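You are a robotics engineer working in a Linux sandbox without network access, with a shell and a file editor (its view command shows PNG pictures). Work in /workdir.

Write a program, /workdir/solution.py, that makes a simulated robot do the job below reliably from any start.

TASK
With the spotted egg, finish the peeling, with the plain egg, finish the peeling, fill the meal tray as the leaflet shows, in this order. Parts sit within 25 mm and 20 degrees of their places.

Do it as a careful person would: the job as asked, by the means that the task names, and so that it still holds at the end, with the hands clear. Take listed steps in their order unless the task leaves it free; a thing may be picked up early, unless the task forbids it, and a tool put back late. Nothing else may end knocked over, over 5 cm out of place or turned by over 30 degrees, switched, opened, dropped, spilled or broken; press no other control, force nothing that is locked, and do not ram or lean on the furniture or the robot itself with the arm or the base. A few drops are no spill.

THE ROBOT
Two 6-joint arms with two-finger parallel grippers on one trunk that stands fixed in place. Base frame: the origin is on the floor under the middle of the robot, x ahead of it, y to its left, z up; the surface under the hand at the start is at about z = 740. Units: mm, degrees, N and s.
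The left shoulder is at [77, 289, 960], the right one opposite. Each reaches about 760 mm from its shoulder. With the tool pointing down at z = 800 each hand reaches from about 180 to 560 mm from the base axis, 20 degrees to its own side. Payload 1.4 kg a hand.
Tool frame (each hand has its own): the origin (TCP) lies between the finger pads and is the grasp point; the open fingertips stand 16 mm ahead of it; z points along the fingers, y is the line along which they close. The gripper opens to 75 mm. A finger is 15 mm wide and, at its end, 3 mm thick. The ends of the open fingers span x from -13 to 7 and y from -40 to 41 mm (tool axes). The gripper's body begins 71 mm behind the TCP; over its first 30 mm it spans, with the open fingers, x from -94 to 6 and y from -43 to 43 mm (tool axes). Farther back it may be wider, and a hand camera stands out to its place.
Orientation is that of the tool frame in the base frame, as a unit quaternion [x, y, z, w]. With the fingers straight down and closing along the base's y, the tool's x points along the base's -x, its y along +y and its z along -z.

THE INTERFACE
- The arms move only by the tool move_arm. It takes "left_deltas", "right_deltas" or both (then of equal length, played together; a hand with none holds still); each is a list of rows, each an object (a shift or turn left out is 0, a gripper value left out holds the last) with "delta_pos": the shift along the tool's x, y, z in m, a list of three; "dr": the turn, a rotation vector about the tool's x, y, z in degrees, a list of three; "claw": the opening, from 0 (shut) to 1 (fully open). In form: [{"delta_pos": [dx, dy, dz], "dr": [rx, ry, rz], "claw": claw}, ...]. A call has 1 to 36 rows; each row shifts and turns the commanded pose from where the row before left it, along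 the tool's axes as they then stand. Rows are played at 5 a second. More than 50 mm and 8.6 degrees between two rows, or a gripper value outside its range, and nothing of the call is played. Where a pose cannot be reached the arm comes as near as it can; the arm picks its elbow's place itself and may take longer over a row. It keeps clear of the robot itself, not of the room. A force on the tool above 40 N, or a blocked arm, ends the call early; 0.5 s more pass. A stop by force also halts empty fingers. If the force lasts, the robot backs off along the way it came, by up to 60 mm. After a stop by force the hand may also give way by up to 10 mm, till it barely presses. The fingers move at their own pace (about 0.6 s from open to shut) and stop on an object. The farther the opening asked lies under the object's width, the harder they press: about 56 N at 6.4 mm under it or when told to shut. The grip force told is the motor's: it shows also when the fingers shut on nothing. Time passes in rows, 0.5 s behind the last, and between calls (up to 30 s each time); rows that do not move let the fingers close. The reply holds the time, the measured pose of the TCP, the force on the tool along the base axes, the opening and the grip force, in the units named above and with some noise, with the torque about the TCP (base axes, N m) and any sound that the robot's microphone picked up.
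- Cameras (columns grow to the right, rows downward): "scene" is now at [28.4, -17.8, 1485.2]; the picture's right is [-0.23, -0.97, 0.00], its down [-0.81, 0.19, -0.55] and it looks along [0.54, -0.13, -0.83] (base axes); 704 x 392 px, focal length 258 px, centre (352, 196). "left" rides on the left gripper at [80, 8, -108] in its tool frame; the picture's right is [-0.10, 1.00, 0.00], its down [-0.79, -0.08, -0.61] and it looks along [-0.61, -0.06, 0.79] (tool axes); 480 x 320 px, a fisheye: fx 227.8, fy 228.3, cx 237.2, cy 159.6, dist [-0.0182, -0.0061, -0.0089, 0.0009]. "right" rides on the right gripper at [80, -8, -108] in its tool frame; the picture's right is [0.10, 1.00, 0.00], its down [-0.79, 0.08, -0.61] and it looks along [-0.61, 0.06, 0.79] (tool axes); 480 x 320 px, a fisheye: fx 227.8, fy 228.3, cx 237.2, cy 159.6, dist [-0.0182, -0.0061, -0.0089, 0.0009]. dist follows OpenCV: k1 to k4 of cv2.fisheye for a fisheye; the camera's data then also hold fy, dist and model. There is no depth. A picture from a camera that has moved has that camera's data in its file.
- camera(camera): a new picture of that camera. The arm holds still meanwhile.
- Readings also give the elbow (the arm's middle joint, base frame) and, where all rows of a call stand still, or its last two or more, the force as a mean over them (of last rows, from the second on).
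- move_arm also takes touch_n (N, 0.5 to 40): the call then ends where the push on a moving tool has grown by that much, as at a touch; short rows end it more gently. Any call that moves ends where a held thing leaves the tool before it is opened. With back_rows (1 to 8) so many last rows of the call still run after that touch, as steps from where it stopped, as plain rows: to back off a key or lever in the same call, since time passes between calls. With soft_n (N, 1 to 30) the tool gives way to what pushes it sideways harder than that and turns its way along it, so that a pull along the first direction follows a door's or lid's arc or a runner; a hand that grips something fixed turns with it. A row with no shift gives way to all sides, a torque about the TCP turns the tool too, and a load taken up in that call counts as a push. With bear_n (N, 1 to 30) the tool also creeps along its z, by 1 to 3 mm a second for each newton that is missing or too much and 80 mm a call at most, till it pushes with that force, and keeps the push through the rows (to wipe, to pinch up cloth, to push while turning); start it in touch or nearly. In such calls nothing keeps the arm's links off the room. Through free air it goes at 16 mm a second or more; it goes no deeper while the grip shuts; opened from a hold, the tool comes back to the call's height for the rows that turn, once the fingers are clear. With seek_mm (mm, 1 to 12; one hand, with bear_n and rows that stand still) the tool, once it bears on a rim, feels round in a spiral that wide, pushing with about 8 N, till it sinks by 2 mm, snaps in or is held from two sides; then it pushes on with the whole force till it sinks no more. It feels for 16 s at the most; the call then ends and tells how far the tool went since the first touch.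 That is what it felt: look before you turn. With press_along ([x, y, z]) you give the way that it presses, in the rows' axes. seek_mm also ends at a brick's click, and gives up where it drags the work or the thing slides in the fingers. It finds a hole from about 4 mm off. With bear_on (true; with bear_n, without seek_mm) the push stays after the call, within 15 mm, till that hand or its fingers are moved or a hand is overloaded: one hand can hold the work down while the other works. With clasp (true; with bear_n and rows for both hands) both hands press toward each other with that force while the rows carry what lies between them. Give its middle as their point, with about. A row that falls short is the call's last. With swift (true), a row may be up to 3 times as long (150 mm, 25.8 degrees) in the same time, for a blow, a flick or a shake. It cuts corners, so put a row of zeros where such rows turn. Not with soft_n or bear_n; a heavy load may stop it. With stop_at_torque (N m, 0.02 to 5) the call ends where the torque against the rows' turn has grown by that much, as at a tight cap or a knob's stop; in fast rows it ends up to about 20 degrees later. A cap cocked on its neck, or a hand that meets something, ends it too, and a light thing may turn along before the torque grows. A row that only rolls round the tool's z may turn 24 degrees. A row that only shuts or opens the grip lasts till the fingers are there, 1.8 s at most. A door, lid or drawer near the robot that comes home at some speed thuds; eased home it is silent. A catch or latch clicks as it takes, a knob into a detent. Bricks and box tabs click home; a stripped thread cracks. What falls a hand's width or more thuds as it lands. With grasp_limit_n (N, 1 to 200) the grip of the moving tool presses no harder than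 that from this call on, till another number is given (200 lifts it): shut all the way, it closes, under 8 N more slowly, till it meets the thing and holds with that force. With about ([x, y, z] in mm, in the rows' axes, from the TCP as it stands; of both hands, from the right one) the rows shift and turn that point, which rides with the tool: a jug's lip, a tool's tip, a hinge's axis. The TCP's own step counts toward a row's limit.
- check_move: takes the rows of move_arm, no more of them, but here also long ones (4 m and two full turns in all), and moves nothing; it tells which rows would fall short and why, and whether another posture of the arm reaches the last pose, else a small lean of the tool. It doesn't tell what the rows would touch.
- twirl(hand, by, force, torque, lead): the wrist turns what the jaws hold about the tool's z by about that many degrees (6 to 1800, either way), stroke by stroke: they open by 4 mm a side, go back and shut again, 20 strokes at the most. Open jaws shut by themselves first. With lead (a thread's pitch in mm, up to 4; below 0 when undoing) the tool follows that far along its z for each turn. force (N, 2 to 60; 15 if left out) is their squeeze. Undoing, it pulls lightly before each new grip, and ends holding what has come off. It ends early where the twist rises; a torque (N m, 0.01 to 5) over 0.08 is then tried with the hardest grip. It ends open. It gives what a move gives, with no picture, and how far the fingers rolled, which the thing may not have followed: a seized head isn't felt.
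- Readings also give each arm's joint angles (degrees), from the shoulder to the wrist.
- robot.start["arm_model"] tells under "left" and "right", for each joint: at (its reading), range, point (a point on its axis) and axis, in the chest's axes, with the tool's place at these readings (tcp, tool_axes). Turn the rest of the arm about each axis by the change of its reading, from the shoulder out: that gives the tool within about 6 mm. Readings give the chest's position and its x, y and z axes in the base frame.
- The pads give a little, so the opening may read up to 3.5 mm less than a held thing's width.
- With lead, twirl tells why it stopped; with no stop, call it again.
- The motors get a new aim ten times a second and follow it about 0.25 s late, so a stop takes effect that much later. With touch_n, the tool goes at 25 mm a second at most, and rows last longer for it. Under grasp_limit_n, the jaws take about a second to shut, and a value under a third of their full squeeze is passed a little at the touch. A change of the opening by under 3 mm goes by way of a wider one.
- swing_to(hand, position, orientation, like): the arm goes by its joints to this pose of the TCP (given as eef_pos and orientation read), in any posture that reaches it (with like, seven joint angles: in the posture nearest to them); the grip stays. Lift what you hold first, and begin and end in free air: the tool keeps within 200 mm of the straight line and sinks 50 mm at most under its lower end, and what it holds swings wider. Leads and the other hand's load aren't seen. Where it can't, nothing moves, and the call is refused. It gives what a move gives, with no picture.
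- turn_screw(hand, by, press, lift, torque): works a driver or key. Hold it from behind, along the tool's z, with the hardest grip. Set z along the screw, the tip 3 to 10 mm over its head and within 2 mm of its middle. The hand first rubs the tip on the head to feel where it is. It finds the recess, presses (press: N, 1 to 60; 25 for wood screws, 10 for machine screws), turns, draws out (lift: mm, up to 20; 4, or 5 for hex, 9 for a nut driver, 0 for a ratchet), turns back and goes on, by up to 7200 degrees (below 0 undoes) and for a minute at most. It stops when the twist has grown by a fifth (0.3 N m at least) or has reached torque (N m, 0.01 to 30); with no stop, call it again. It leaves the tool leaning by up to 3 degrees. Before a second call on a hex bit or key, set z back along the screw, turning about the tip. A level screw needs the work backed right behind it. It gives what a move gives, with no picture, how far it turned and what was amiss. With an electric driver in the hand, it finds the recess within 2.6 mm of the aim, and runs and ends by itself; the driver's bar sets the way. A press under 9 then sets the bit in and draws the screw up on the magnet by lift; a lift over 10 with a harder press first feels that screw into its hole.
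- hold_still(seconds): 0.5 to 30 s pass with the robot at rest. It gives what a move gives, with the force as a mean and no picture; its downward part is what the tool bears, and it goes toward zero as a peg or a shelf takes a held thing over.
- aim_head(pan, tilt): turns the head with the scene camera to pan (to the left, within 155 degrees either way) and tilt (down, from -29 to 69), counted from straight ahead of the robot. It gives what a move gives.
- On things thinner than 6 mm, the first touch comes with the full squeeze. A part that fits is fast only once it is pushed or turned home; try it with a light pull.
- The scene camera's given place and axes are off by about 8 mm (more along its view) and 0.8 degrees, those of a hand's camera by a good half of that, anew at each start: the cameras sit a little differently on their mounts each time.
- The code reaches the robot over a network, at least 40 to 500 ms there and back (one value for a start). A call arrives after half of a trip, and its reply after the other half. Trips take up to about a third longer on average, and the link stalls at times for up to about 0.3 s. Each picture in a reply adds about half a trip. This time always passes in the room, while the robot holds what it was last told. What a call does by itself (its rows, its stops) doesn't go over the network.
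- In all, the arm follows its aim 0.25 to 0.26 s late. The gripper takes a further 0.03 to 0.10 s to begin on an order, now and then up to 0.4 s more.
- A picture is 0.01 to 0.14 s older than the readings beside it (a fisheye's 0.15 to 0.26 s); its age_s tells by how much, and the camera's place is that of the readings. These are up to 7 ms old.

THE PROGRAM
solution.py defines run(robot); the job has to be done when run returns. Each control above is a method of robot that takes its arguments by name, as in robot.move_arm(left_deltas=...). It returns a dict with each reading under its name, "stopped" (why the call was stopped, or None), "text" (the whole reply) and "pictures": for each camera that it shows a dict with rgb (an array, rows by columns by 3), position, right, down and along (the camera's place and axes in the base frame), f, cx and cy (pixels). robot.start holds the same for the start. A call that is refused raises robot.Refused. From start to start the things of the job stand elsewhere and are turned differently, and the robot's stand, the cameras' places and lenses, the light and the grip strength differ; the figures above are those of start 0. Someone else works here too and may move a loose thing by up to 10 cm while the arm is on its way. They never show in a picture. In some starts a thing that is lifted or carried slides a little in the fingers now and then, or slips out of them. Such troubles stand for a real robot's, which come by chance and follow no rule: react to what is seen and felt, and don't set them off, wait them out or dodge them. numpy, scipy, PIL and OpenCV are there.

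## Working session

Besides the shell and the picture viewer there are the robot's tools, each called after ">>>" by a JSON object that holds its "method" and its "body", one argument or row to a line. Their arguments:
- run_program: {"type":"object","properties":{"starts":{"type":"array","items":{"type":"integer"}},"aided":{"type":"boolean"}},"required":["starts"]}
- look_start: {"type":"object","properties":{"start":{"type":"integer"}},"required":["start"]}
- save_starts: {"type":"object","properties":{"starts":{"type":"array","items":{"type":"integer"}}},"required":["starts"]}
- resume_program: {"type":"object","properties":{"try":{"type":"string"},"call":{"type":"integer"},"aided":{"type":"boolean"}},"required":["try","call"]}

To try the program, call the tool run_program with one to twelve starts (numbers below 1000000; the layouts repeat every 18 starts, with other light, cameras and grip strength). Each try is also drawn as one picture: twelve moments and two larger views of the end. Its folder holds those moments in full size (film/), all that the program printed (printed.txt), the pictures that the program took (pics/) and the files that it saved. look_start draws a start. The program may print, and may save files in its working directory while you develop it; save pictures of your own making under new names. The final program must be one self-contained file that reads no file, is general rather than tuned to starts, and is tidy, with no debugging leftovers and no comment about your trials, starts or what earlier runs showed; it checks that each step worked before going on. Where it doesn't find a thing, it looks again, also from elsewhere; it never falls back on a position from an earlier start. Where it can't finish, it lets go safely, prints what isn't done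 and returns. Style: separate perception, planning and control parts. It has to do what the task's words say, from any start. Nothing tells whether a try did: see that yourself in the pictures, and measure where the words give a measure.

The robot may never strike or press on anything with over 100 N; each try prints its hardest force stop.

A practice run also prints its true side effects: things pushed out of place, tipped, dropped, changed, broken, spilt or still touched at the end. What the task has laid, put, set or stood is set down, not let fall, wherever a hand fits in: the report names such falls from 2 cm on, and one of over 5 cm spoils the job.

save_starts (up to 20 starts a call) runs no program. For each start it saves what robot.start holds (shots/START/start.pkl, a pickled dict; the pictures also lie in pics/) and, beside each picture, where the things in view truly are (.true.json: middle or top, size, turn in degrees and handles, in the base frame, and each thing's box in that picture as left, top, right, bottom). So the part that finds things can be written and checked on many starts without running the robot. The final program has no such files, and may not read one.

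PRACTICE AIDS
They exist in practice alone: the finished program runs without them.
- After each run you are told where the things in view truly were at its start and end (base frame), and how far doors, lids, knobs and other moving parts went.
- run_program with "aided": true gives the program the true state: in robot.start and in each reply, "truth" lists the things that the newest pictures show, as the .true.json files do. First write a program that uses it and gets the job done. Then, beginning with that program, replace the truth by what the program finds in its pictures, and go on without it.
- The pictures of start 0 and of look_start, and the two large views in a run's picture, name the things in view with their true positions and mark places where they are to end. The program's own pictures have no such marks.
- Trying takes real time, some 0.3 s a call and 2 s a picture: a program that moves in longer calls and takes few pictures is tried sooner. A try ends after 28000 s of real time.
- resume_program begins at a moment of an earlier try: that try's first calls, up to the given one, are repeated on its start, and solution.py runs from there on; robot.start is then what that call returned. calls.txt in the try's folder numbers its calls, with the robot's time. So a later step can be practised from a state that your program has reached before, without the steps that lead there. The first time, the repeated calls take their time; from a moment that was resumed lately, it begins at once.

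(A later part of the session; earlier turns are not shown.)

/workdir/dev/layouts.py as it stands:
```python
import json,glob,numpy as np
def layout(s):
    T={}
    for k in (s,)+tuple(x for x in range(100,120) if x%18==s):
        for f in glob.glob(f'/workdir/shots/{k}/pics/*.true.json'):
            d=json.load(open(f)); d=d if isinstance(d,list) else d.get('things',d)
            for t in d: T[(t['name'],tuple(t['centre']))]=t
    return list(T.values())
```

```bash
cd /workdir && cat src/c_planning.py
```

```text
# ======================================================================
# Planning
# ======================================================================

HOVER = 55.0            # how far the hand waits and looks above a grasp or a place
RELEASE_GAP = 2.0       # room that each finger needs to let go
PLATFORM_EDGE, PLATFORM_TOP = 180.0, 900.0


# ---------------------------------------------------------------- clearance

def hand_model():
    """Points on the hand (tool frame): x, y, z, how it moves with the half opening, room it needs."""
    sections = ((16, (-6, 0, 6), 3, 0), (10, (-9, 7), 4.5, 0), (4, (-13, -3, 7), 6, 0), (-3, (-18, 7), 8, 0),
                (-11, (-24, -8, 7), 10, 1), (-30, (-48, -20, 7), 17, 2), (-52, (-92, -64, -36, -14, 7), 27, 4))
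    fingers = [(x, side * y, z, side, room) for z, xs, thickness, room in sections
               for x in xs for y in (0, thickness) for side in (1, -1)]
    body = [(x, y, z, 0, 5) for x in (-94, -60, -27, 6) for y in (-43, 0, 43) for z in (-60, -100)]
    camera_and_wrist = [(90, 0, -121, 0, 28), (45, 0, -110, 0, 22), (-44, 0, -166, 0, 60)]
    return np.array(fingers + body + camera_and_wrist, float)


HAND = hand_model()
FINGERTIPS = HAND[HAND[:, 2] >= 10]


def hand_points(model, tools, openings):
    return transform(tools, model[:, :3] + np.multiply.outer(np.divide(openings, 2), model[:, 3])[..., None] * Y)


def distance_to_things(things, points):
    distance = np.full(points.shape[:-1], 99.0)
    for thing in things:
        radius = np.hypot(*thing.kind.half[:2])
        near = (abs(points - at(thing.pose)) < np.array([radius, radius, thing.kind.half[2]]) + 75).all(-1)
        distance[near] = np.minimum(distance[near], thing.distance(points[near]))
    return distance


def distance_to_room(table, points, top=True):
    """Distance to the robot's platform, the leaflet and the table top."""
    distance = np.maximum(points[..., 0] - PLATFORM_EDGE, points[..., 2] - PLATFORM_TOP)
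    if top:
        distance = np.minimum(distance, points[..., 2] - TABLE_Z)
    if table.leaflet is not None:
        local = transform(inverse(table.leaflet @ turn(Y, LEAFLET_LEAN)), points)
        outside = np.maximum(np.maximum(-local[..., 0], abs(local[..., 1]) - LEAFLET_WIDTH / 2), local[..., 2] - LEAFLET_LENGTH)
        distance = np.minimum(distance, outside - 8)
    return distance


def others(table, thing):
    return [other for other in table.things if other is not thing]


def hand_clearance(table, things, tools, openings, model=HAND):
    points = hand_points(model, tools, openings)
    return (np.minimum(distance_to_things(things, points), distance_to_room(table, points)) - model[:, 4]).min(-1)


def ring_round(kind, height):
    """Points round a food (its own frame) at a height above its underside."""
    inset = kind.edge - np.sqrt(kind.edge ** 2 - max(kind.edge - height, 0) ** 2)
    ring = rounded_rectangle(*(2 * (kind.half[:2] - inset)), kind.corner - inset, height - kind.half[2])
    return along_loop(ring, 11.0)[0]


def side_room(table, thing, poses):
    """Room beside a food that lies at each of these poses."""
    ring = np.vstack([ring_round(thing.kind, height) for height in (8, thing.kind.half[2] + 2)])
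    points = transform(level(at(poses), yaw_of(poses)), ring)
    things = others(table, thing)
    room = distance_to_things([other for other in things if other.kind not in HOLLOWS], points)
    for vessel in (other for other in things if other.kind in HOLLOWS):
        room = np.minimum(room, vessel.distance(points, floor=False))
    return room.min(-1)


def way_up(tools):
    """The upward direction in the plane of the fingers, along which the hand comes and goes."""
    closing = tools[..., :3, 1]
    return unit(Z - closing * closing[..., 2:])


def raised(tools, height=HOVER):
    return shift(height * way_up(tools)) @ tools


def shortfall(value, plenty, least):
    """A cost that is 0 from `plenty` on, grows to 1 at `least` and is endless below that."""
    return np.where(value < least, np.inf, ramp(value, plenty, least) ** 2)


def posture_cost(arm, tools):
    """Cost of working at these poses: for slanting, and for coming near the end of the arm's reach."""
    lean, tilt = np.degrees(np.arcsin(tools[..., 2, :2].clip(-1, 1))).T * [[-1], [1]]
    margin = np.minimum(arm.reach_margin(tools), arm.reach_margin(raised(tools)))
    return ((lean - 5) / 35) ** 2 + (tilt / 25) ** 2 + 3 * shortfall(margin, 18, 2)


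def crowding_cost(table, thing, tools, widths, gaps, least):
    """Cost for the want of room when the hand comes down to these poses with its fingers
    `gaps` away from a thing, and closes on it."""
    around = others(table, thing)
    room = np.minimum(hand_clearance(table, around, tools, widths + 2 * gaps),
                      hand_clearance(table, around, tools, widths + gaps / 2, FINGERTIPS))
    free = room >= least
    for height in (12, 30):
        room[free] = np.minimum(room[free], hand_clearance(table, around, raised(tools[free], height), (widths + 2 * gaps)[free]))
    return 4 * shortfall(room, 7, least)


# ---------------------------------------------------------------- grasps

@dataclass
class Grasps:
    """Ways of gripping one thing; each field has one entry for each way."""
    tool: np.ndarray
    width: np.ndarray
    gap: np.ndarray
    cost: np.ndarray

    def __getitem__(self, which):
        return Grasps(self.tool[which], self.width[which], self.gap[which], self.cost[which])


def width_along(kind, directions):
    """What the fingers must span to close on a food along these directions (its own frame)."""
    if kind in (EGG, TANGERINE):
        return norm(directions * kind.size)
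    dx, dy, dz = abs(directions).T
    if kind is TUB:
        return kind.size[1] + 10 * dz
    square = np.hypot(dy, dz)
    return (kind.size[1] + 13 * dx) / square + (kind is TEMPEH) * kind.size[2] * dz


def either_way(*values):
    return sorted({0, *values, *np.negative(values)})


def tools_at(thing, closing, lean, tilt, overlap, offset=0.0, height=0.0):
    """Tool poses whose fingertips reach `overlap` past a point of a thing, and the widths that they span.
    The point lies `offset` along the thing and `height` above its middle."""
    frame = level(at(thing.pose), yaw_of(thing.pose))
    tools = (frame @ shift(np.outer(offset, X) + np.outer(height, Z)) @ tool_attitude(closing, lean, tilt)
             @ shift(np.outer(overlap - FINGERTIP, Z) + np.outer(np.clip(overlap / 5, 0, 3), X)))
    return tools, width_along(thing.kind, (inverse(frame) @ tools)[:, :3, 1])


def with_gaps(tools, widths, costs):
    """Grasps with a generous and with a tight gap between the open fingers and the thing."""
    gaps = np.minimum(9, (FULL_OPENING - 2 - widths) / 2)
    grasps = Grasps(np.vstack([tools, tools]), np.r_[widths, widths], np.r_[gaps, np.minimum(gaps, 4.5)], np.r_[costs, costs + 1])
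    return grasps[grasps.gap > 4]


def grasps_for(thing, firm=True):
    """Candidate grasps. A firm one serves to carry the thing; any other only to draw it nearer."""
    kind = thing.kind
    skews = [0] if firm else either_way(12, 24, 34, 44)
    closings = np.arange(0, 360, 15) if kind.period in (0, 360) else np.add.outer([90, 270], skews).ravel()
    if kind in (TEMPEH, TUB):
        tilts, heights = [0] if firm else either_way(8, 16, 24), kind.half[2] - np.array([6.5, 4])
    else:
        tilts, heights = either_way(10, 20, 28) if firm else either_way(10, 20, 28, 35, 41), [0] if firm else [0, 4]
    offsets = {ROLL: either_way(12, 24) if firm else either_way(25, 38, 46),
               TEMPEH: either_way(10) if firm else either_way(14, 24)}.get(kind, [0])
    leans = np.arange(-25, 54, 6) if firm else np.r_[-7:36:7, 40:57:3]
    closing, lean, tilt, overlap, offset, height = combinations(
        closings, leans, tilts, [10, 6] if firm else [6, 2, -2], offsets, heights)
    tools, widths = tools_at(thing, closing, lean, tilt, overlap, offset, height)
    lengthwise = abs(dot(tools[:, :3, 1], thing.pose[:3, 0])) * (kind.period > 0)
    return with_gaps(tools, widths, 12 * lengthwise ** 2 * (1 - lengthwise ** 2) + (offset / 22) ** 2
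                     + ((10 - overlap) / 6) ** 2 + (height - heights[0]) / 3)


def angle_between(A, B):
    return np.degrees(np.arccos(np.clip((np.sum(A[..., :3, :3] * B[..., :3, :3], (-1, -2)) - 1) / 2, -1, 1)))


def feasible_grasps(table, arm, thing, grasps, batch=250):
    """Those grasps that the arm can take, with their whole cost, in batches from the cheapest on."""
    costs = grasps.cost + posture_cost(arm, grasps.tool)
    grasps = replace(grasps, cost=costs)[np.argsort(costs)[:np.isfinite(costs).sum()]]
    for first in range(0, len(grasps.cost), batch):
        some = grasps[first:first + batch]
        least = some.cost[0]
        some.cost = some.cost + crowding_cost(table, thing, some.tool, some.width, some.gap, 1.0)
        clear = hand_clearance(table, [thing], some.tool, some.width + 2 * some.gap) > 0
        yield least, some[np.isfinite(some.cost) & clear]


# ---------------------------------------------------------------- places

@dataclass
class Places:
    """Poses in which a thing may be laid down, and what each costs."""
    pose: np.ndarray
    cost: np.ndarray


def with_slants(kind, poses, costs):
    """Places at these level poses, with the slants at which a kind may be let go."""
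    rolls = {EGG: np.arange(-180, 180, 12), ROLL: either_way(8, 15), TANGERINE: either_way(12), TEMPEH: either_way(7)}
    pitches = {EGG: either_way(9), TANGERINE: either_way(12)}
    which, roll, pitch = combinations(np.flatnonzero(np.isfinite(costs)), rolls.get(kind, [0]), pitches.get(kind, [0]))
    slant = {EGG: 0, TEMPEH: 1 / 6}.get(kind, 1 / 12)
    return Places(poses[which] @ turn(Y, pitch) @ turn(X, roll), costs[which] + (pitch / 9) ** 2 + (slant * roll) ** 2)


def places_near(table, thing, target, hand, fine=False):
    """The target and those poses near it that will do as well."""
    kind = thing.kind
    yaws = np.arange(0, 360, 15) if not kind.period else np.add.outer(np.arange(0, 360, kind.period), either_way(6, 12)).ravel()
    inward = unit((arm_base(hand) - at(target)) * [1, 1, 0])
    moves = np.outer([0, 6, 12], inward)
    if fine:
        moves = np.vstack([moves, transform(attitude(target), np.stack(combinations(*[either_way(2.5, 5)] * 2, [0]), -1))])
    move, yaw = combinations(np.arange(len(moves)), yaws)
    poses = shift(moves[move]) @ target @ turn(Z, yaw)
    return with_slants(kind, poses, (norm(moves[move]) / 9) ** 2 + (wrap(yaw, kind.period or 15) / 9) ** 2
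                       + 3 * shortfall(side_room(table, thing, poses), 4, -1))


def meal_place(table, thing):
    """Where the leaflet puts a food."""
    x, y, yaw = next(row[2:] for row in MEAL if row[0] == thing.name)
    pose = table.tray.pose @ level([x, y, 0], yaw)
    return level(table.at_rest(thing.kind, at(pose)), yaw_of(pose))


@dataclass
class Move:
    """A way for one arm to grip a thing and to lay it down."""
    arm: object
    grasp: Grasps
    place: np.ndarray       # the tool's pose when the thing is down
    cost: float


def best_place(table, arm, thing, grasps, places, bound=np.inf):
    """The cheapest move with one of these grasps to one of these places, if it costs less than `bound`."""
    move = None
    for some in np.array_split(np.argsort(grasps.cost), 1 + len(grasps.cost) * len(places.cost) // 30000):
        grasp, place = combinations(some, np.arange(len(places.cost)))
        holds = inverse(thing.pose) @ grasps.tool
        cost = grasps.cost[grasp] + places.cost[place]
        worthwhile = (cost < bound) & (dot(places.pose[place, 2, :3], holds[grasp, :3, 2]) < -0.45)
        grasp, place, cost = grasp[worthwhile], place[worthwhile], cost[worthwhile]
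        tools = places.pose[place] @ holds[grasp]
        cost = cost + posture_cost(arm, tools)
        for batch in np.array_split(np.argsort(cost), 1 + len(cost) // 300):
            batch = batch[cost[batch] < bound]
            if not len(batch):
                break
            total = cost[batch] + crowding_cost(table, thing, tools[batch], grasps.width[grasp[batch]], RELEASE_GAP, -1.0)
            if total.min() < bound:
                best = batch[total.argmin()]
                move, bound = Move(arm, grasps[grasp[best]], tools[best], total.min()), total.min() - 0.2
    return move


def plan_move(table, arm, thing, grasps, places, bound=np.inf):
    """The cheapest move of a thing from where it lies to one of the places, or None."""
    move = None
    for least, some in feasible_grasps(table, arm, thing, grasps):
        if not len(places.cost) or least + places.cost.min() >= bound:
            break
        move = best_place(table, arm, thing, some, places, bound) or move
        bound = bound if move is None else move.cost - 0.3
    return move


def cheapest(arms, plan):
    """The cheapest of the moves that plan(arm, bound) gives, or None."""
    best = None
    for arm in arms:
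        best = plan(arm, np.inf if best is None else best.cost) or best
    return best


def free_places(table, thing, positions, yaws, cost_of, most=120):
    """The cheapest level poses among these at which a food can lie by itself outside the tray, and their costs."""
    positions = np.array([table.at_rest(thing.kind, position) for position in positions.reshape(-1, 3)
                          if not table.tray.covers(position) and (thing.kind is EGG or not table.dish.covers(position))])
    which, yaw = combinations(np.arange(len(positions)), yaws)
    poses = level(positions[which], yaw)
    around = distance_to_room(table, transform(poses, ring_round(thing.kind, 8)), top=False).min(-1)
    cost = 3 * shortfall(np.minimum(side_room(table, thing, poses), around), 35, 4)
    poses, cost = poses[np.isfinite(cost)], cost[np.isfinite(cost)]
    cost = cost + cost_of(poses)
    keep = np.argsort(cost)[:min(most, np.isfinite(cost).sum())]
    return poses[keep], cost[keep]


def relay_places(table, arms, thing, target):
    """Free places at which one of the arms could grip a thing in the way that its target calls for."""
    grasps = grasps_for(thing)
    lowest = (hand_points(HAND, grasps.tool, grasps.width + 18)[..., 2] - HAND[:, 4]).min(-1)
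    grasps = grasps[lowest > at(thing.pose)[2] - thing.kind.half[2] + 1.5]
    last = cheapest(arms, lambda arm, bound: best_place(
        table, arm, thing, grasps, places_near(table, thing, target, arm.hand), bound))
    if last is None:
        return None
    hold = inverse(level(at(thing.pose), yaw_of(thing.pose))) @ last.grasp.tool

    def cost_of(poses):
        cost = posture_cost(last.arm, poses @ hold) + norm(at(poses) - at(thing.pose)) / 150
        cost[norm((at(poses) - arm_base(last.arm.hand))[:, :2]) > 520] += 3
        some = np.argsort(cost)[:1500]
        crowding = np.full(len(cost), np.inf)
        crowding[some] = crowding_cost(table, thing, poses[some] @ hold, np.full(len(some), last.grasp.width), 9.0, 1.0)
        return cost + crowding

    positions = ground_grid(np.array([470.0, -60, 0]), (190, 450), 35)
    return with_slants(thing.kind, *free_places(table, thing, positions, yaw_of(thing.pose) + np.arange(0, 360, 20), cost_of))


def nearer_places(table, arm, thing):
    """Free places close by at which a far thing would be easier for an arm to grip."""
    def strain(poses):
        across = abs(np.sin(np.radians(yaw_of(poses) - azimuth(arm.hand, at(poses))))) * (thing.kind.period > 0)
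        return norm((at(poses) - arm_base(arm.hand))[..., :2]) + 90 * across

    def cost_of(poses):
        return 6 * shortfall(strain(thing.pose) - strain(poses), 130, 15) + norm(at(poses) - at(thing.pose)) / 60

    yaws = yaw_of(thing.pose) + np.arange(-90, 91, 15)
    return with_slants(thing.kind, *free_places(table, thing, ground_grid(at(thing.pose), 180, 15), yaws, cost_of, 300))


# ---------------------------------------------------------------- peeling

RUB_FROM, RUB_TO = 4.0, 14.0    # how far the fingertips reach past the egg's middle before and after a rub


def pieces_touched(egg, tools):
    """How surely the pads meet each piece of shell, from 0 to 1."""
    cosine = abs(tools[..., :3, 1] @ egg.pose[:3, :3] @ SHELL_PIECES.T)
    return ramp(np.degrees(np.arccos(cosine.clip(0, 1))), 42, 18)


def plan_rub(table, arm, egg, pending):
    """The grasp, at the lower end of its stroke, that best rubs the pending pieces of shell; or None."""
    closing, lean, tilt = combinations(np.add.outer(np.arange(0, 360, 90), either_way(10)).ravel(),
                                       np.arange(-10, 27, 4), either_way(5, 10))
    tools, widths = tools_at(egg, closing, lean, tilt, np.full(len(lean), RUB_TO))
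    touched = pieces_touched(egg, tools)[:, pending]
    costs = (wrap(closing, 90) / 10) ** 2 + (lean / 14) ** 2 + (tilt / 8) ** 2 + 5 * (3 - touched.sum(1))
    grasps = with_gaps(tools, widths, np.where(touched.max(1) > 0.45, costs, np.inf))
    return min((some[some.cost.argmin()] for _, some in feasible_grasps(table, arm, egg, grasps) if len(some.cost)),
               key=lambda grasp: grasp.cost, default=None)


def rubbing_places(table, arm, egg, pending, loose):
    """Roomy places in the dish, clear of loose shell, with the egg rolled so that a pending piece is on its flank."""
    def cost_of(poses):
        on_shell = sum((ramp(norm((at(poses) - piece)[:, :2]), 36, 10) for piece in loose), np.zeros(len(poses)))
        radial = wrap(yaw_of(poses) - azimuth(arm.hand, at(poses)), 180)
        far = ramp(norm((at(poses) - arm_base(arm.hand))[:, :2]), 480, 540)
        return 2 * on_shell + (radial / 40) ** 2 + far + norm(at(poses) - at(egg.pose)) / 100

    positions = ground_grid(at(table.dish.pose), 66, 11)
    positions = positions[[[table.dish.covers(position, -40) for position in row] for row in positions]]
    poses, costs = free_places(table, egg, positions, yaw_of(egg.pose) + np.arange(-90, 91, 15), cost_of, 40)
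    which, roll = combinations(np.arange(len(costs)), np.arange(-180, 180, 6))
    poses = poses[which] @ turn(X, roll)
    off_level = np.degrees(np.arcsin(abs(poses[:, 2, :3] @ SHELL_PIECES[pending].T).clip(0, 1))).min(1)
    return Places(poses, costs[which] + (off_level / 13) ** 2)


# ---------------------------------------------------------------- paths

def waypoint(hand, tool):
    """A tool pose as azimuth, radius, height, closing direction against the azimuth, tilt and lean."""
    closing, tilt, lean = Rotation.from_matrix((tool @ turn(Y, 180))[:3, :3]).as_euler('ZXY', degrees=True)
    swing, offset = azimuth(hand, at(tool)), at(tool) - arm_base(hand)
    return np.array([swing, norm(offset[:2]), at(tool)[2], wrap(closing - swing), tilt, -lean])


def pose_at(hand, waypoints):
    swing, radius, z, closing, tilt, lean = waypoints.T
    position = np.c_[radius * np.cos(np.radians(swing)), radius * np.sin(np.radians(swing)), z] + arm_base(hand) * [1, 1, 0]
    return shift(position) @ tool_attitude(swing + closing + 90, lean, tilt)


def eased(length):
    """Shares of a leg for its rows, starting and ending softly; `length` is in full-speed rows."""
    share = np.linspace(0, 1, 2 + int(1.5 * length))[1:]
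    return share * share * (3 - 2 * share)


def straight(start, goal, pace):
    """Rows along a straight line, of at most `pace` mm each."""
    step = step_between(start, goal)
    return nudged(start, np.outer(eased(max(norm(step[:3]) / pace, norm(step[3:]) / min(7, pace / 3))), step))


def arc(hand, start, goal, pull, pace):
    """Rows that swing round the arm's base from one waypoint to another, drawn in by `pull` half way."""
    def poses(share):
        return pose_at(hand, start + np.outer(share, goal - start) - np.outer(np.sin(np.pi * share) * pull, np.eye(6)[1]))

    probe = poses(np.linspace(0, 1, 21))
    fastest = max(norm(np.diff(at(probe), axis=0)).max() / pace, angle_between(probe[:-1], probe[1:]).max() / min(7.5, pace / 5))
    return poses(eased(20 * fastest))


def plan_path(table, arm, goal, opening, load=None):
    """Rows from the arm's pose to a goal, over the things between, and no higher than need be.
    `load` is the thing in the hand."""
    things = others(table, load)
    pace, wanted = (45, 22) if load is None else (30, 9)

    def clearance(tools):
        room = hand_clearance(table, things, tools, np.full(len(tools), opening))
        if load is not None:
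            points = np.vstack([ring_round(load.kind, height) for height in (1, 8, load.kind.half[2])])
            points = transform(tools @ inverse(arm.pose) @ level(at(load.pose), yaw_of(load.pose)), points)
            room = np.minimum(room, np.minimum(distance_to_things(things, points), distance_to_room(table, points)).min(-1))
        return room

    first, last = waypoint(arm.hand, arm.pose), waypoint(arm.hand, goal)
    ends = np.stack([arm.pose, goal])
    end_room, spare = clearance(ends), min(0.0, arm.reach_margin(ends).min()) - 0.5
    options = []
    for rise, pull in sorted(zip(*combinations([0, 15, 35, 65, 110, 170], [0, 40, 100, 180])), key=lambda o: o[0] + o[1] / 4):
        corners = [np.r_[end[:2], max(end[2], min(first[2], last[2]) + rise), end[3:]] for end in (first, last)]
        rows = np.vstack([arc(arm.hand, a, b, drawn_in, pace) for a, b, drawn_in in
                          ((first, corners[0], 0), (*corners, pull), (corners[1], last, 0)) if norm(b - a) > 0.01] or [goal[None]])
        needed = np.min(end_room[:, None] - 2 + 0.15 * norm(at(rows) - at(ends)[:, None]), 0).clip(max=wanted)
        lack = max(0, np.max(needed - clearance(rows))) + 3 * max(0, spare - arm.reach_margin(rows).min())
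        if lack == 0:
            return rows
        options.append((lack, len(options), rows))
    return min(options)[2]
```

```bash
cd /workdir && cat src/d_control.py; cat dev/off.py; cat dev/plan.py
```

```text
# ======================================================================
# Control
# ======================================================================

class Setback(Exception):
    """A step did not go as planned; the job looks again and retries."""


class Arm:
    """One arm with its gripper and camera. Its poses are true ones: the readings with `bias` added."""

    def __init__(self, robot, hand):
        self.robot, self.hand = robot, hand
        self.bias = np.zeros(6)
        self.calibrated = False
        self.mounts = []            # measured errors of the camera's place on the hand
        self.tint = TABLE_TINT
        self._take(robot.start)
        self.command = self.reading
        self.trim = np.zeros(6)     # what the command must be ahead of the pose, for sag and friction

    def _take(self, reply):
        self.reading = shift(reply[self.hand + '_eef_pos'])
        self.reading[:3, :3] = Rotation.from_quat(reply[self.hand + '_orientation']).as_matrix()
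        self.opening = reply[self.hand + '_opening']
        self.reply = reply

    @property
    def pose(self):
        return nudged(self.reading, self.bias)

    def reach_margin(self, tools):
        return reach_margin(self.hand, nudged(tools, -self.bias))

    def _within_reach(self, commands):
        inward = unit((arm_base(self.hand) - at(commands)) * [1, 1, 0])
        for _ in range(25):
            commands = shift(inward * (joints(self.hand, commands)[1] < 0.3)[:, None]) @ commands
        return commands

    def _play(self, commands, opening=None, **options):
        """Send a row for each commanded pose."""
        rows, before = [], self.command
        for command in commands:
            step = step_between(np.eye(4), inverse(before) @ command)
            count = int(max(norm(step[:3]) / 49, norm(step[3:]) / 8.4)) + 1
            for pose in nudged(np.eye(4), np.outer(np.arange(count), step / count)):
                rows.append({'delta_pos': (pose[:3, :3].T @ step[:3] / count / 1000).tolist(), 'dr': (step[3:] / count).tolist()})
            before = command
        if opening is not None:
            rows[0]['claw'] = float(np.clip(opening / FULL_OPENING, 0, 1))
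        for first in range(0, len(rows), 36):
            reply = self.robot.move_arm(**{self.hand + '_deltas': rows[first:first + 36]}, **options)
            self._take(reply)
            if reply['stopped'] or 'out of reach' in reply['text']:
                self.command, self.trim = self.reading, np.zeros(6)
                raise Setback(f"the {self.hand} arm stopped: {reply['stopped'] or 'out of reach'}")
        self.command = commands[-1]

    def follow(self, path, opening=None, rest=0):
        """Follow a path of poses, then stand still for `rest` rows."""
        commands = self._within_reach(nudged(nudged(path, -self.bias), self.trim))
        self._play(np.vstack([commands, np.repeat(commands[-1:], rest, 0)]), opening)

    def take_up_slack(self):
        """Carry the present lag of the arm over to the moves that follow."""
        self.trim = step_between(self.reading, self.command)

    def go(self, goal, pace, opening=None, rest=0):
        """Go straight to a pose."""
        aimed = nudged(nudged(self.command, -self.trim), self.bias)
        self.follow(straight(aimed, goal, pace), opening, rest)

    def settle(self, goal, tolerance=1.3, axes=(1, 1, 1)):
        """Correct the command until the tool is at a pose, along the given base axes."""
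        for _ in range(3):
            miss = step_between(self.pose, goal) * np.r_[axes, 1, 1, 1]
            if norm(miss[:3]) < tolerance:
                return
            self.trim = (self.trim + 0.9 * miss).clip([-14] * 3 + [-4] * 3, [14] * 3 + [4] * 3)
            self.go(goal, 8)

    def come_down(self, goal, opening=None):
        """Come down on a pose from above it, and correct the aim on the way."""
        self.take_up_slack()
        height = dot(at(self.pose) - at(goal), way_up(goal))
        if norm(at(raised(goal, height)) - at(self.pose)) > 3 or angle_between(self.pose, goal) > 3:
            self.go(raised(goal, max(height, 30)), 15, opening)
        self.go(raised(goal, 28), 15, opening)
        self.settle(raised(goal, 28), 2.0, (1, 1, 0))
        self.take_up_slack()
        self.go(goal, 9)

    def set_fingers(self, opening, rows=3):
        self._play([self.command] * rows, opening)

    def grip(self, force):
        """Shut the fingers with a force, and wait until they stand still."""
        self._play([self.command] * 2, 0, grasp_limit_n=force)
        for _ in range(5):
            before = self.opening
            self._play([self.command] * 2)
            if abs(self.opening - before) < 0.6:
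                return

    def unload(self, trim):
        """Command the present pose with a trim that was right in free air, so that the hand presses on nothing."""
        self.trim = step_between(self.reading, self.command)
        self.trim, here = trim, self.pose
        self.go(here, 12)

    def look(self):
        """A view of the hand's camera, with the hand itself marked as hidden."""
        picture = self.robot.camera(camera=self.hand)['pictures'][self.hand]
        view = View(picture, camera_pose(picture), self.tint)
        self.tint = view.tint
        mount = inverse(self.reading) @ view.pose
        if len(self.mounts) < 5 and self.opening > FULL_OPENING - 1.5:
            error = mount_error(view, self.reading)
            if error is not None:
                self.mounts.append(step_between(mount, inverse(self.reading) @ nudged(view.pose, error)))
        view.pose = self.pose @ nudged(mount, np.median(self.mounts or [np.zeros(6)], 0))
        hide_hand(view, self.pose, self.opening)
        return view

    def correct(self, step):
        """Add a measured error to the bias; returns the change that this makes to all that the camera saw."""
        before = self.pose
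        self.bias = step_between(self.reading, nudged(before, step))
        return self.pose @ inverse(before)
# offline helpers
import pickle,json,glob,sys,time
for _f in sorted(glob.glob('/workdir/src/[a-e]_*.py')): exec(compile(open(_f).read(),_f,'exec'))
np.set_printoptions(precision=1,suppress=True,linewidth=170)
KIND={'spotted egg':EGG,'plain egg':EGG,'steel meal tray':TRAY,'rice cake roll':ROLL,'fried tempeh':TEMPEH,'chilli sauce tub':TUB,'tangerine':TANGERINE,'green peeling dish':DISH,'serving platter':PLATTER}
def readpose(r,h):
    T=shift(r[h+'_eef_pos']); T[:3,:3]=Rotation.from_quat(r[h+'_orientation']).as_matrix(); return T
def truepose(t): return level(np.array(t['centre'],float),t['yaw'])
def draw(im,view,kind,pose,col=(0,255,255),k=1):
    for q in view.project(silhouette(view,transform(pose,kind.outline),3 if kind.size[0]<150 else 8)[0]):
        cv2.circle(im,tuple(np.round((q+.5)*k-.5).astype(int)),0 if k<2 else 1,col,-1)
def sheet(ims,cols,out='/workdir/tmp/a.png'):
    H=max(i.shape[0] for i in ims);W=max(i.shape[1] for i in ims)
    ims=[cv2.copyMakeBorder(np.ascontiguousarray(i),0,H-i.shape[0],0,W-i.shape[1],0) for i in ims]
    while len(ims)%cols: ims.append(ims[0]*0)
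    cv2.imwrite(out,np.vstack([np.hstack(ims[i:i+cols]) for i in range(0,len(ims),cols)]))
exec(open('/workdir/dev/off.py').read()); exec(open('/workdir/dev/layouts.py').read())
class FakeArm:
    def __init__(s,h): s.hand=h; s.pose=level([260,470*SIDE[h],980],0)@tool_attitude(90+35*SIDE[h])
    def reach_margin(s,T): return reach_margin(s.hand,T)
ARMS=[FakeArm('left'),FakeArm('right')]
def table_of(s):
    tb=Table(); L=layout(s); used=[]
    for th in [tb.dish,tb.tray,tb.platter]+tb.foods:
        if th.kind is EGG:
            th.pose=level(at(tb.dish.pose)+([0,40,10] if 'spot' in th.name else [-5,-42,10]),-16 if 'spot' in th.name else 9)@turn(X,-100); continue
        t=next(t for t in L if KIND.get(t['name']) is th.kind and all(norm(np.subtract(t['centre'],u))>10 for u in used)); used.append(t['centre'])
        th.pose=truepose(t)
    tb.leaflet=find_leaflet(View(*(lambda p:(p,camera_pose(p)))(pickle.load(open(f'/workdir/shots/{s}/start.pkl','rb'))['pictures']['scene'])))
    if s in(4,14): tb.leaflet=level([780,50,740.],0)
    return tb
def ang(h,T):
    z,x,y=Rotation.from_matrix((T@turn(Y,180))[:3,:3]).as_euler('ZXY',degrees=True)
    return '(r%d c%d l%d t%d)'%(norm((at(T)-arm_base(h))[:2]),wrap(z-azimuth(h,at(T))),-y,x)
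```

```bash
cd /workdir && sed -n 292,310p src/b_perception.py; cat dev/layouts.py; cat dev/lib0.py; ls runs; ls dev tmp; cat tmp/t.py
```

```text
    best = np.where((abs(grid - middle)[..., :2] <= reach).all(-1), np.max(scores, 0), -1)
    hits = []
    while len(hits) < most and best.max() > 0.05:
        spot = np.unravel_index(best.argmax(), best.shape)
        pose = level(grid[spot], yaws[np.argmax([score[spot] for score in scores])])
        hits.append((float(best[spot]), pose))
        best[(abs(transform(inverse(pose), grid)) < 1.3 * kind.half).all(-1)] = -1
    return hits


def tray_direction(view, pose):
    """The empty tray's pose or the same turned half round, whichever leaves the floors free of edges."""
    steepness = np.hypot(*np.gradient(view.log_brightness))
    floors = ground_grid(np.zeros(3), TRAY.half[:2], 4.0).reshape(-1, 3)
    floors = floors[hollow_distance(TRAY, floors + 100 * Z) < -16]

    def roughness(candidate):
        pixels = view.project(transform(candidate, floors))
        return dot(sample(steepness, pixels), sample(view.seen, pixels)) / (sample(view.seen, pixels).sum() + 1)
import json,glob,numpy as np
def layout(s):
    T={}
    for k in (s,)+tuple(x for x in range(100,120) if x%18==s):
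        for f in glob.glob(f'/workdir/shots/{k}/pics/*.true.json'):
            d=json.load(open(f)); d=d if isinstance(d,list) else d.get('things',d)
            for t in d: T[(t['name'],tuple(t['centre']))]=t
    return list(T.values())
import numpy as np, cv2, pickle, json, time
from scipy.spatial.transform import Rotation as Rot
np.set_printoptions(precision=1, suppress=True, linewidth=160)
A = np.array
def unit(v):
    v = np.asarray(v, float); return v / np.linalg.norm(v)
def rz(a): return Rot.from_euler('z', a, degrees=True).as_matrix()
def ry(a): return Rot.from_euler('y', a, degrees=True).as_matrix()
def rx(a): return Rot.from_euler('x', a, degrees=True).as_matrix()
DOWN = np.diag([-1., 1., -1.])
def tool(yaw=0, pitch=0, roll=0):
    """pitch>0: fingers lean forward (away from the robot)"""
    return rz(yaw) @ ry(-pitch) @ DOWN @ rz(roll)
class Bot:
    def __init__(s, robot):
        s.r = robot; s.last = robot.start; s.cmd = {}; s.log = []
        for h in ('left', 'right'):
            s.cmd[h] = s.pose(h)
    def pose(s, h):
        return A(s.last[h + '_eef_pos'], float), Rot.from_quat(s.last[h + '_orientation']).as_matrix()
    def rows(s, h, p, R, n=None, step=40, astep=7.5, claw=None, frm=None):
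        p0, R0 = frm or s.cmd[h]
        rv = Rot.from_matrix(R0.T @ R).as_rotvec(degrees=True)
        if n is None:
            n = max(1, int(np.ceil(np.linalg.norm(p - p0) / step)), int(np.ceil(np.linalg.norm(rv) / astep)))
        out = []; Rc = R0
        for i in range(n):
            row = {'delta_pos': (Rc.T @ (p - p0) / n / 1000).tolist(), 'dr': (rv / n).tolist()}
            if claw is not None: row['claw'] = claw
            out.append(row); Rc = Rc @ Rot.from_rotvec(rv / n, degrees=True).as_matrix()
        return out
    def go(s, h, p, R, quiet=False, step=40, astep=7.5, claw=None, n=None, hold=0, **kw):
        p = A(p, float)
        if margin(h, p, R) < 1: print('UNREACHABLE', h, p, ik(h, p, R)); return None
        rows = s.rows(h, p, R, n=n, step=step, astep=astep, claw=claw) + [{}] * hold
        for i in range(0, len(rows), 36):
            s.last = s.r.move_arm(**{h + '_deltas': rows[i:i + 36]}, **kw)
            if s.last['stopped']: break
        s.cmd[h] = (p, R)
        if not quiet or s.last['stopped']: s.tell(h)
        if 'now the measured' in s.last['text']: s.cmd[h] = s.pose(h)
        return s.last
    def tell(s, h):
        p, R = s.cmd[h]; q, Q = s.pose(h)
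        print('t %.1f' % s.last['t'], h, 'cmd', p, 'err', q - p, 'rot', Rot.from_matrix(Q @ R.T).as_rotvec(degrees=True), 'F', s.last[h + '_ft_force'], 'op', s.last[h + '_opening'], s.last[h + '_grasp_force'], 'stop', s.last['stopped'])
        extra(s.last)
    def pic(s, c):
        s.last = {**s.last, **s.r.camera(camera=c)}
        return s.last['pictures'][c]
SIDE = {'left': 1, 'right': -1}
LIM = A([[-148, 173], [-88, 118], [2, 175], [-88, 88], [2, 178], [-118, 118]], float)
def ik(h, p, R):
    """joints (6), spare reach in mm"""
    sg = SIDE[h]
    W = p - 166.3 * R[:, 2] - 44 * R[:, 0] - A([60, 300 * sg, 960])
    phi = np.arctan2(W[1], W[0])
    e = A([np.cos(phi), np.sin(phi), 0]); n = A([-e[1], e[0], 0])
    z = R[:, 2]
    pit = np.arctan2(z @ e, -z[2])
    d = np.sin(pit) * e + A([0, 0, -np.cos(pit)])
    a5 = np.cos(pit) * e + A([0, 0, np.sin(pit)])
    J = W - 74 * d
    r, zz = J @ e - 20, J[2]
    L1, L2 = 264., np.hypot(245, 60); D = np.hypot(r, zz)
    spare = L1 + L2 - D; D = min(D, L1 + L2 - 1e-6)
    q2 = np.degrees(np.arctan2(r, zz) - np.arccos(np.clip((L1**2 + D**2 - L2**2) / (2 * L1 * D), -1, 1)))
    q3 = 180 - np.degrees(np.arccos(np.clip((L1**2 + L2**2 - D**2) / (2 * L1 * L2), -1, 1))) + np.degrees(np.arctan2(60, 245))
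    q4 = 180 - np.degrees(pit) - q2 - q3
    q5 = 90 + sg * np.degrees(np.arcsin(z @ n))
    x0 = -a5; y0 = np.cross(z, x0)
    q6 = -sg * np.degrees(np.arctan2(R[:, 0] @ y0, R[:, 0] @ x0))
    return A([-sg * np.degrees(phi), q2, q3, q4, q5, q6]), spare
def margin(h, p, R):
    q, spare = ik(h, A(p, float), R)
    return min(spare, (q - LIM[:, 0]).min(), (LIM[:, 1] - q).min())
def azim(h, p): return np.degrees(np.arctan2(p[1] - 300 * SIDE[h], p[0] - 60))
class Cam:
    def __init__(s, d):
        s.rgb = d.get('rgb'); s.p = A(d['position'], float)
        s.R = A([d['right'], d['down'], d['along']], float).T
        s.f = A([d['f'], d.get('fy', d['f'])], float); s.c = A([d['cx'], d['cy']], float)
        s.k = A(d['dist'], float) if d.get('model') == 'fisheye' else None
    def project(s, P):
        Q = (np.asarray(P, float) - s.p) @ s.R
        if s.k is None: return Q[..., :2] / Q[..., 2:] * s.f + s.c
        r = np.linalg.norm(Q[..., :2], axis=-1, keepdims=True) + 1e-9
        th = np.arctan2(r, Q[..., 2:]); t2 = th * th; k = s.k
        return Q[..., :2] / r * th * (1 + t2 * (k[0] + t2 * (k[1] + t2 * (k[2] + t2 * k[3])))) * s.f + s.c
    def ray(s, uv):
        m = (np.asarray(uv, float) - s.c) / s.f
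        if s.k is None:
            Q = np.concatenate([m, np.ones_like(m[..., :1])], -1); Q /= np.linalg.norm(Q, axis=-1, keepdims=True)
        else:
            r = np.linalg.norm(m, axis=-1, keepdims=True) + 1e-9; th = r; k = s.k
            for _ in range(8):
                t2 = th * th; th = r / (1 + t2 * (k[0] + t2 * (k[1] + t2 * (k[2] + t2 * k[3]))))
            Q = np.concatenate([m / r * np.sin(th), np.cos(th)], -1)
        return Q @ s.R.T
    def on_z(s, uv, z):
        d = s.ray(uv); return s.p + d * ((z - s.p[2]) / d[..., 2:])
def load(f):
    d = json.load(open(f[:-4] + '.json')); d['rgb'] = cv2.imread(f)[..., ::-1].copy(); return Cam(d)
KNOWN = ('t:', 'left_', 'right_', 'chest', 'head pan', 'left joints', 'right joints', 'stops so far')
def extra(r):
    x = [l for l in r['text'].split('\n') if not l.startswith(KNOWN)]
    if x: print('   >>', x)
def truth(r, name):
    return next((t for t in r['truth'] if t['name'] == name), None)
def eggs(r):
    print('   ', [(t['name'], t['centre'], t['yaw'], t['tilt']) + tuple(v for k, v in t.items() if k not in ('name', 'centre', 'yaw', 'tilt', 'size', 'box', 'foot_top_z')) for t in r['truth'] if 'egg' in t['name'] or 'shell' in t['name']])

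def lean(h, p, close_yaw, pitch):
    """tool leaning outward by pitch, fingers closing (about) along close_yaw"""
    az = azim(h, p); best = None
    for k in (-360, -180, 0, 180, 360):
        roll = close_yaw - 90 - az + k
        if best is None or abs(roll) < abs(best): best = roll
    return tool(az, pitch, -best)
def frame(close_yaw, lean_y=0, lean_x=0):
    """tool y along close_yaw; lean_y>0 tips the fingers toward tool -x (camera sinks)"""
    return rz(close_yaw - 90) @ ry(-lean_y) @ DOWN @ rx(lean_x)

def pick_frame(h, p, close_yaw, leans=(0, 6, 12, 18, 24), m=6):
    best = None
    for l in leans:
        for cy in (close_yaw, close_yaw + 180):
            az = azim(h, p)
            R = rz(az) @ ry(-l) @ rz(-az) @ frame(cy)
            g = min(margin(h, p, R), margin(h, p + A([0, 0, 55]), R))
            if g > m and (best is None or g > best[0]): best = (g, R)
        if best: return best[1]
002_start1
003_start0
004_start0
005_start0
006_start0
007_start0
008_start0
009_start0
010_start0
011_start1
012_start1
012_start13
012_start17
012_start2
012_start3
012_start5
014_start0
014_start1
014_start5
015_start1
dev:
boxpose.py
cal.py
e1.py
e2.py
e3.py
e4.py
e5.py
e6.py
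e7.py
e8.py
kin.py
layouts.py
lib0.py
mont.py
off.py
per0.py
plan.py

tmp:
a.png
b.png
fits.pkl
m0.png
m1.png
mont.py
o1.txt
o2.txt
pan.png
t.py
t2.py
exec(open('/workdir/dev/plan.py').read())
def upto(s,name):
    tb=table_of(s)
    for th in tb.foods:
        if th.name.startswith(name): return tb,th
        th.pose=meal_place(tb,th)
def why(tb,th,T,op):
    P=hand_points(HAND,T,op); o=[]
    for nm,d in [(t.name,t.distance(P)) for t in others(tb,th)]+[('room',distance_to_room(tb,P))]:
        d=d-HAND[:,4]
        if d.min()<3: o.append('%s %.0f@%s'%(nm,d.min(),HAND[d.argmin(),:4].astype(int)))
    return o
for s,n in ((8,'first'),(13,'tub'),(17,'secon')):
    tb,th=upto(s,n); print(s,n,at(tb.leaflet),yaw_of(tb.leaflet))
    for a in ARMS:
        g=grasps_for(th,False); g=g[np.isfinite(posture_cost(a,g.tool))]
        if not len(g.cost): continue
        c=np.minimum(hand_clearance(tb,others(tb,th),g.tool,g.width+2*g.gap),hand_clearance(tb,[th],g.tool,g.width+2*g.gap)+1)
        for i in np.argsort(-c)[:3]: print('  ',a.hand,len(c),'%.1f'%c[i],ang(a.hand,g.tool[i]),at(inverse(g.tool[i])@th.pose),'m%.0f'%a.reach_margin(g.tool[i]),why(tb,th,g.tool[i],g.width[i]+2*g.gap[i]))
for s in (6,8):
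    tb,th=upto(s,'temp'); tg=meal_place(tb,th); g=grasps_for(th)
    for a in ARMS:
        pl=places_near(tb,th,tg,a.hand); H=inverse(g.tool)@th.pose
        c,w,T=best_place(tb,a,th,H,g.width,g.cost,pl)
        if w is not None: print(s,a.hand,c,ang(a.hand,T),at(H[w]),'m%.0f'%a.reach_margin(T),why(tb,th,T,g.width[w]+4),'pick',why(tb,th,g.tool[w],g.width[w]+9))
```

View /workdir/start0/pics/000_scene.png

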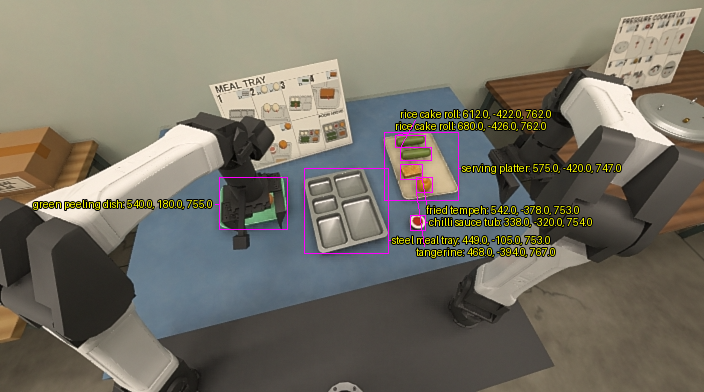

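```bash
cd /workdir && cat dev/e5.py; echo ------; cat dev/e8.py; echo -----; tail -n 40 runs/015_start1/printed.txt | cut -c1-220; ls tmp/pan.png; python -c "
exec(open('dev/layouts.py').read())
for s in range(18):
    print(s,' '.join('%s(%d,%d,%d)'%(t['name'].split()[-1][:4],t['centre'][0],t['centre'][1],t['yaw']) for t in layout(s) if 'egg' not in t['name']))
"
```

```text
def run(robot):
    b = Bot(robot); H='left'
    def fine(p,R,**k):
        b.go(H,p,R,quiet=True,**k)
        e=p-b.pose(H)[0]
        if np.linalg.norm(e)>2: b.go(H,p+e*.6,R,quiet=True,hold=1)
    def look(name):
        p,Q=b.cmd[H]
        b.go(H, p, Q, claw=0.95, hold=1, quiet=True)
        b.go(H, [p[0],p[1],820], Q, quiet=True); b.pic(H); t=truth(b.last,name); eggs(b.last)
        return A(t['centre']), t['yaw']
    def rub(c,R,claw):
        b.go(H, c+[0,0,55], R, claw=claw, quiet=True)
        fine(c+[0,0,12], R, step=20)
        b.go(H, b.cmd[H][0], R, claw=0, hold=4, grasp_limit_n=3, quiet=True)
        b.go(H, c+[-7,2,-22], R, step=3, hold=1)
        b.go(H, b.pose(H)[0], R, step=15, quiet=True)
    def close(c):
        R=tool(-12,42)
        b.go(H,c+[0,0,110],R,quiet=True,claw=1)
        for d in (100,70,52):
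            cam=c+rz(-12)@A([-np.cos(.62),0,np.sin(.62)])*d
            fine(cam-R@A([80,8,-108.]),R,step=15,hold=1); b.pic(H)
        b.go(H,c+[0,0,110],R,quiet=True)
    n='plain egg'
    t=truth(robot.start,n); c=A(t['centre']); yaw=t['yaw']
    close(c)
    rub(c,pick_frame(H,c,yaw),1); c,yaw=look(n)
    close(c)
    rub(c,pick_frame(H,c,yaw+90),.8); c,yaw=look(n)
    close(c)
------
def run(robot):
    b = Bot(robot); log=[]
    def shot(c):
        d=b.pic(c); log.append(dict(cam=c,pic=d,read={k:v for k,v in b.last.items() if k not in('pictures','text','truth')}))
    b.go('left',[260,460,980],tool(35,0),quiet=True,step=50)
    b.go('right',[260,-480,980],tool(-35,0),quiet=True,step=50)
    b.last=robot.aim_head(pan=-10,tilt=40)
    b.go('right',[420,-300,1000],tool(0,20),quiet=True,step=50)
    b.go('right',[450,-150,1150],tool(20,45),quiet=True,step=50)
    for p,y,pit,rolls in(([450,-50,1220],40,90,(0,45,90,-45,-90)),([430,-20,1230],75,90,(-90,-45,0,45,90)),):
        for r in rolls:
            for claw in (1,):
                b.go('right',p,tool(y,pit,r),hold=3,step=50,claw=claw,quiet=True); shot('scene')
    b.go('right',[450,-150,1150],tool(20,45),quiet=True,step=50)
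    pickle.dump(log,open('log.pkl','wb'))
-----
tmp/pan.png
0 tray(449,-105,2) roll(680,-426,-93) roll(612,-422,-93) temp(542,-378,-88) tub(338,-320,16) tang(468,-394,-93) dish(540,180,-90) plat(575,-420,-93)
1 tray(435,-86,-4) roll(569,-483,22) roll(672,-114,29) temp(586,-329,-96) tub(525,-377,-90) tang(457,-305,-90) dish(540,230,-90) plat(565,-325,-90)
2 tray(553,-19,176) roll(648,-252,73) roll(499,-442,176) temp(357,-196,144) tub(749,-306,28) tang(457,-255,-90) dish(540,280,-90) plat(565,-275,-90)
3 tray(446,-9,-171) roll(674,-292,-92) roll(574,-303,-102) temp(366,-244,131) tub(499,-360,-86) tang(461,-266,-92) dish(540,280,-90) plat(569,-289,-92)
4 tray(570,-22,7) roll(670,-275,-90) roll(344,-167,56) temp(530,-235,-85) tub(585,-407,100) tang(457,-255,-90) dish(540,280,-90) plat(565,-275,-90)
5 tray(398,7,-82) roll(670,-275,-90) roll(602,-275,-90) temp(377,-289,-62) tub(512,-445,12) tang(457,-255,-90) dish(540,280,-90) plat(565,-275,-90)
6 tray(546,57,16) roll(697,-243,86) roll(323,-267,111) temp(541,-186,-86) tub(585,-303,37) tang(467,-204,-91) dish(540,330,-90) plat(575,-227,-91) tub(585,-304,37) tang(467,-205,-91)
7 tray(410,-65,175) roll(676,-34,-66) roll(310,-277,102) temp(535,-330,98) tub(649,-165,160) tang(457,-305,-90) dish(540,230,-90) plat(565,-325,-90)
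8 tray(547,1,-19) roll(797,-292,115) roll(602,-275,-90) temp(278,-195,143) tub(485,-324,-93) tang(457,-255,-90) dish(540,280,-90) plat(565,-275,-90)
9 tray(406,12,179) roll(557,-357,-174) roll(678,-281,38) temp(362,-246,88) tub(674,-45,69) tang(468,-225,-85) dish(540,280,-90) plat(578,-235,-85)
10 tray(427,-65,-100) roll(616,-362,-93) roll(502,-343,-144) temp(640,-85,-62) tub(388,-402,120) tang(404,-329,-93) dish(540,230,-90) plat(511,-356,-93)
11 tray(540,-20,4) roll(682,-276,-89) roll(614,-277,-89) temp(333,-311,131) tub(330,-139,-66) tang(469,-258,-89) dish(540,280,-90) plat(577,-277,-89) roll(683,-276,-89) roll(615,-277,-89) temp(333,-310,131) plat(578,-277,-89)
12 tray(574,12,175) roll(603,-432,-7) roll(653,-253,-79) temp(544,-224,-85) tub(351,-91,-105) tang(471,-245,-90) dish(540,280,-90) plat(579,-264,-90) plat(580,-264,-90)
13 tray(515,12,-90) roll(800,-307,138) roll(538,-335,149) temp(568,-223,-105) tub(702,35,-59) tang(446,-243,-96) dish(540,280,-90) plat(551,-274,-96)
14 tray(483,-99,-84) roll(602,-375,-90) temp(343,-325,175) tub(259,-341,-94) tang(457,-355,-90) dish(540,180,-90) plat(565,-375,-90) roll(807,-375,-160)
15 tray(528,5,-87) roll(688,-301,-82) roll(610,-277,-89) temp(285,-150,-179) tub(461,-345,83) tang(464,-259,-89) plat(573,-278,-89) dish(540,280,-90)
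16 tray(432,-98,-155) roll(670,-375,-90) roll(565,-328,-50) temp(625,-506,179) tub(684,-177,-87) tang(457,-355,-90) dish(540,180,-90) plat(565,-375,-90)
17 tray(538,-50,-94) roll(514,-480,-177) roll(708,-41,82) temp(567,-274,-171) tub(300,-237,-7) tang(457,-305,-90) dish(540,230,-90) plat(565,-325,-90)
```

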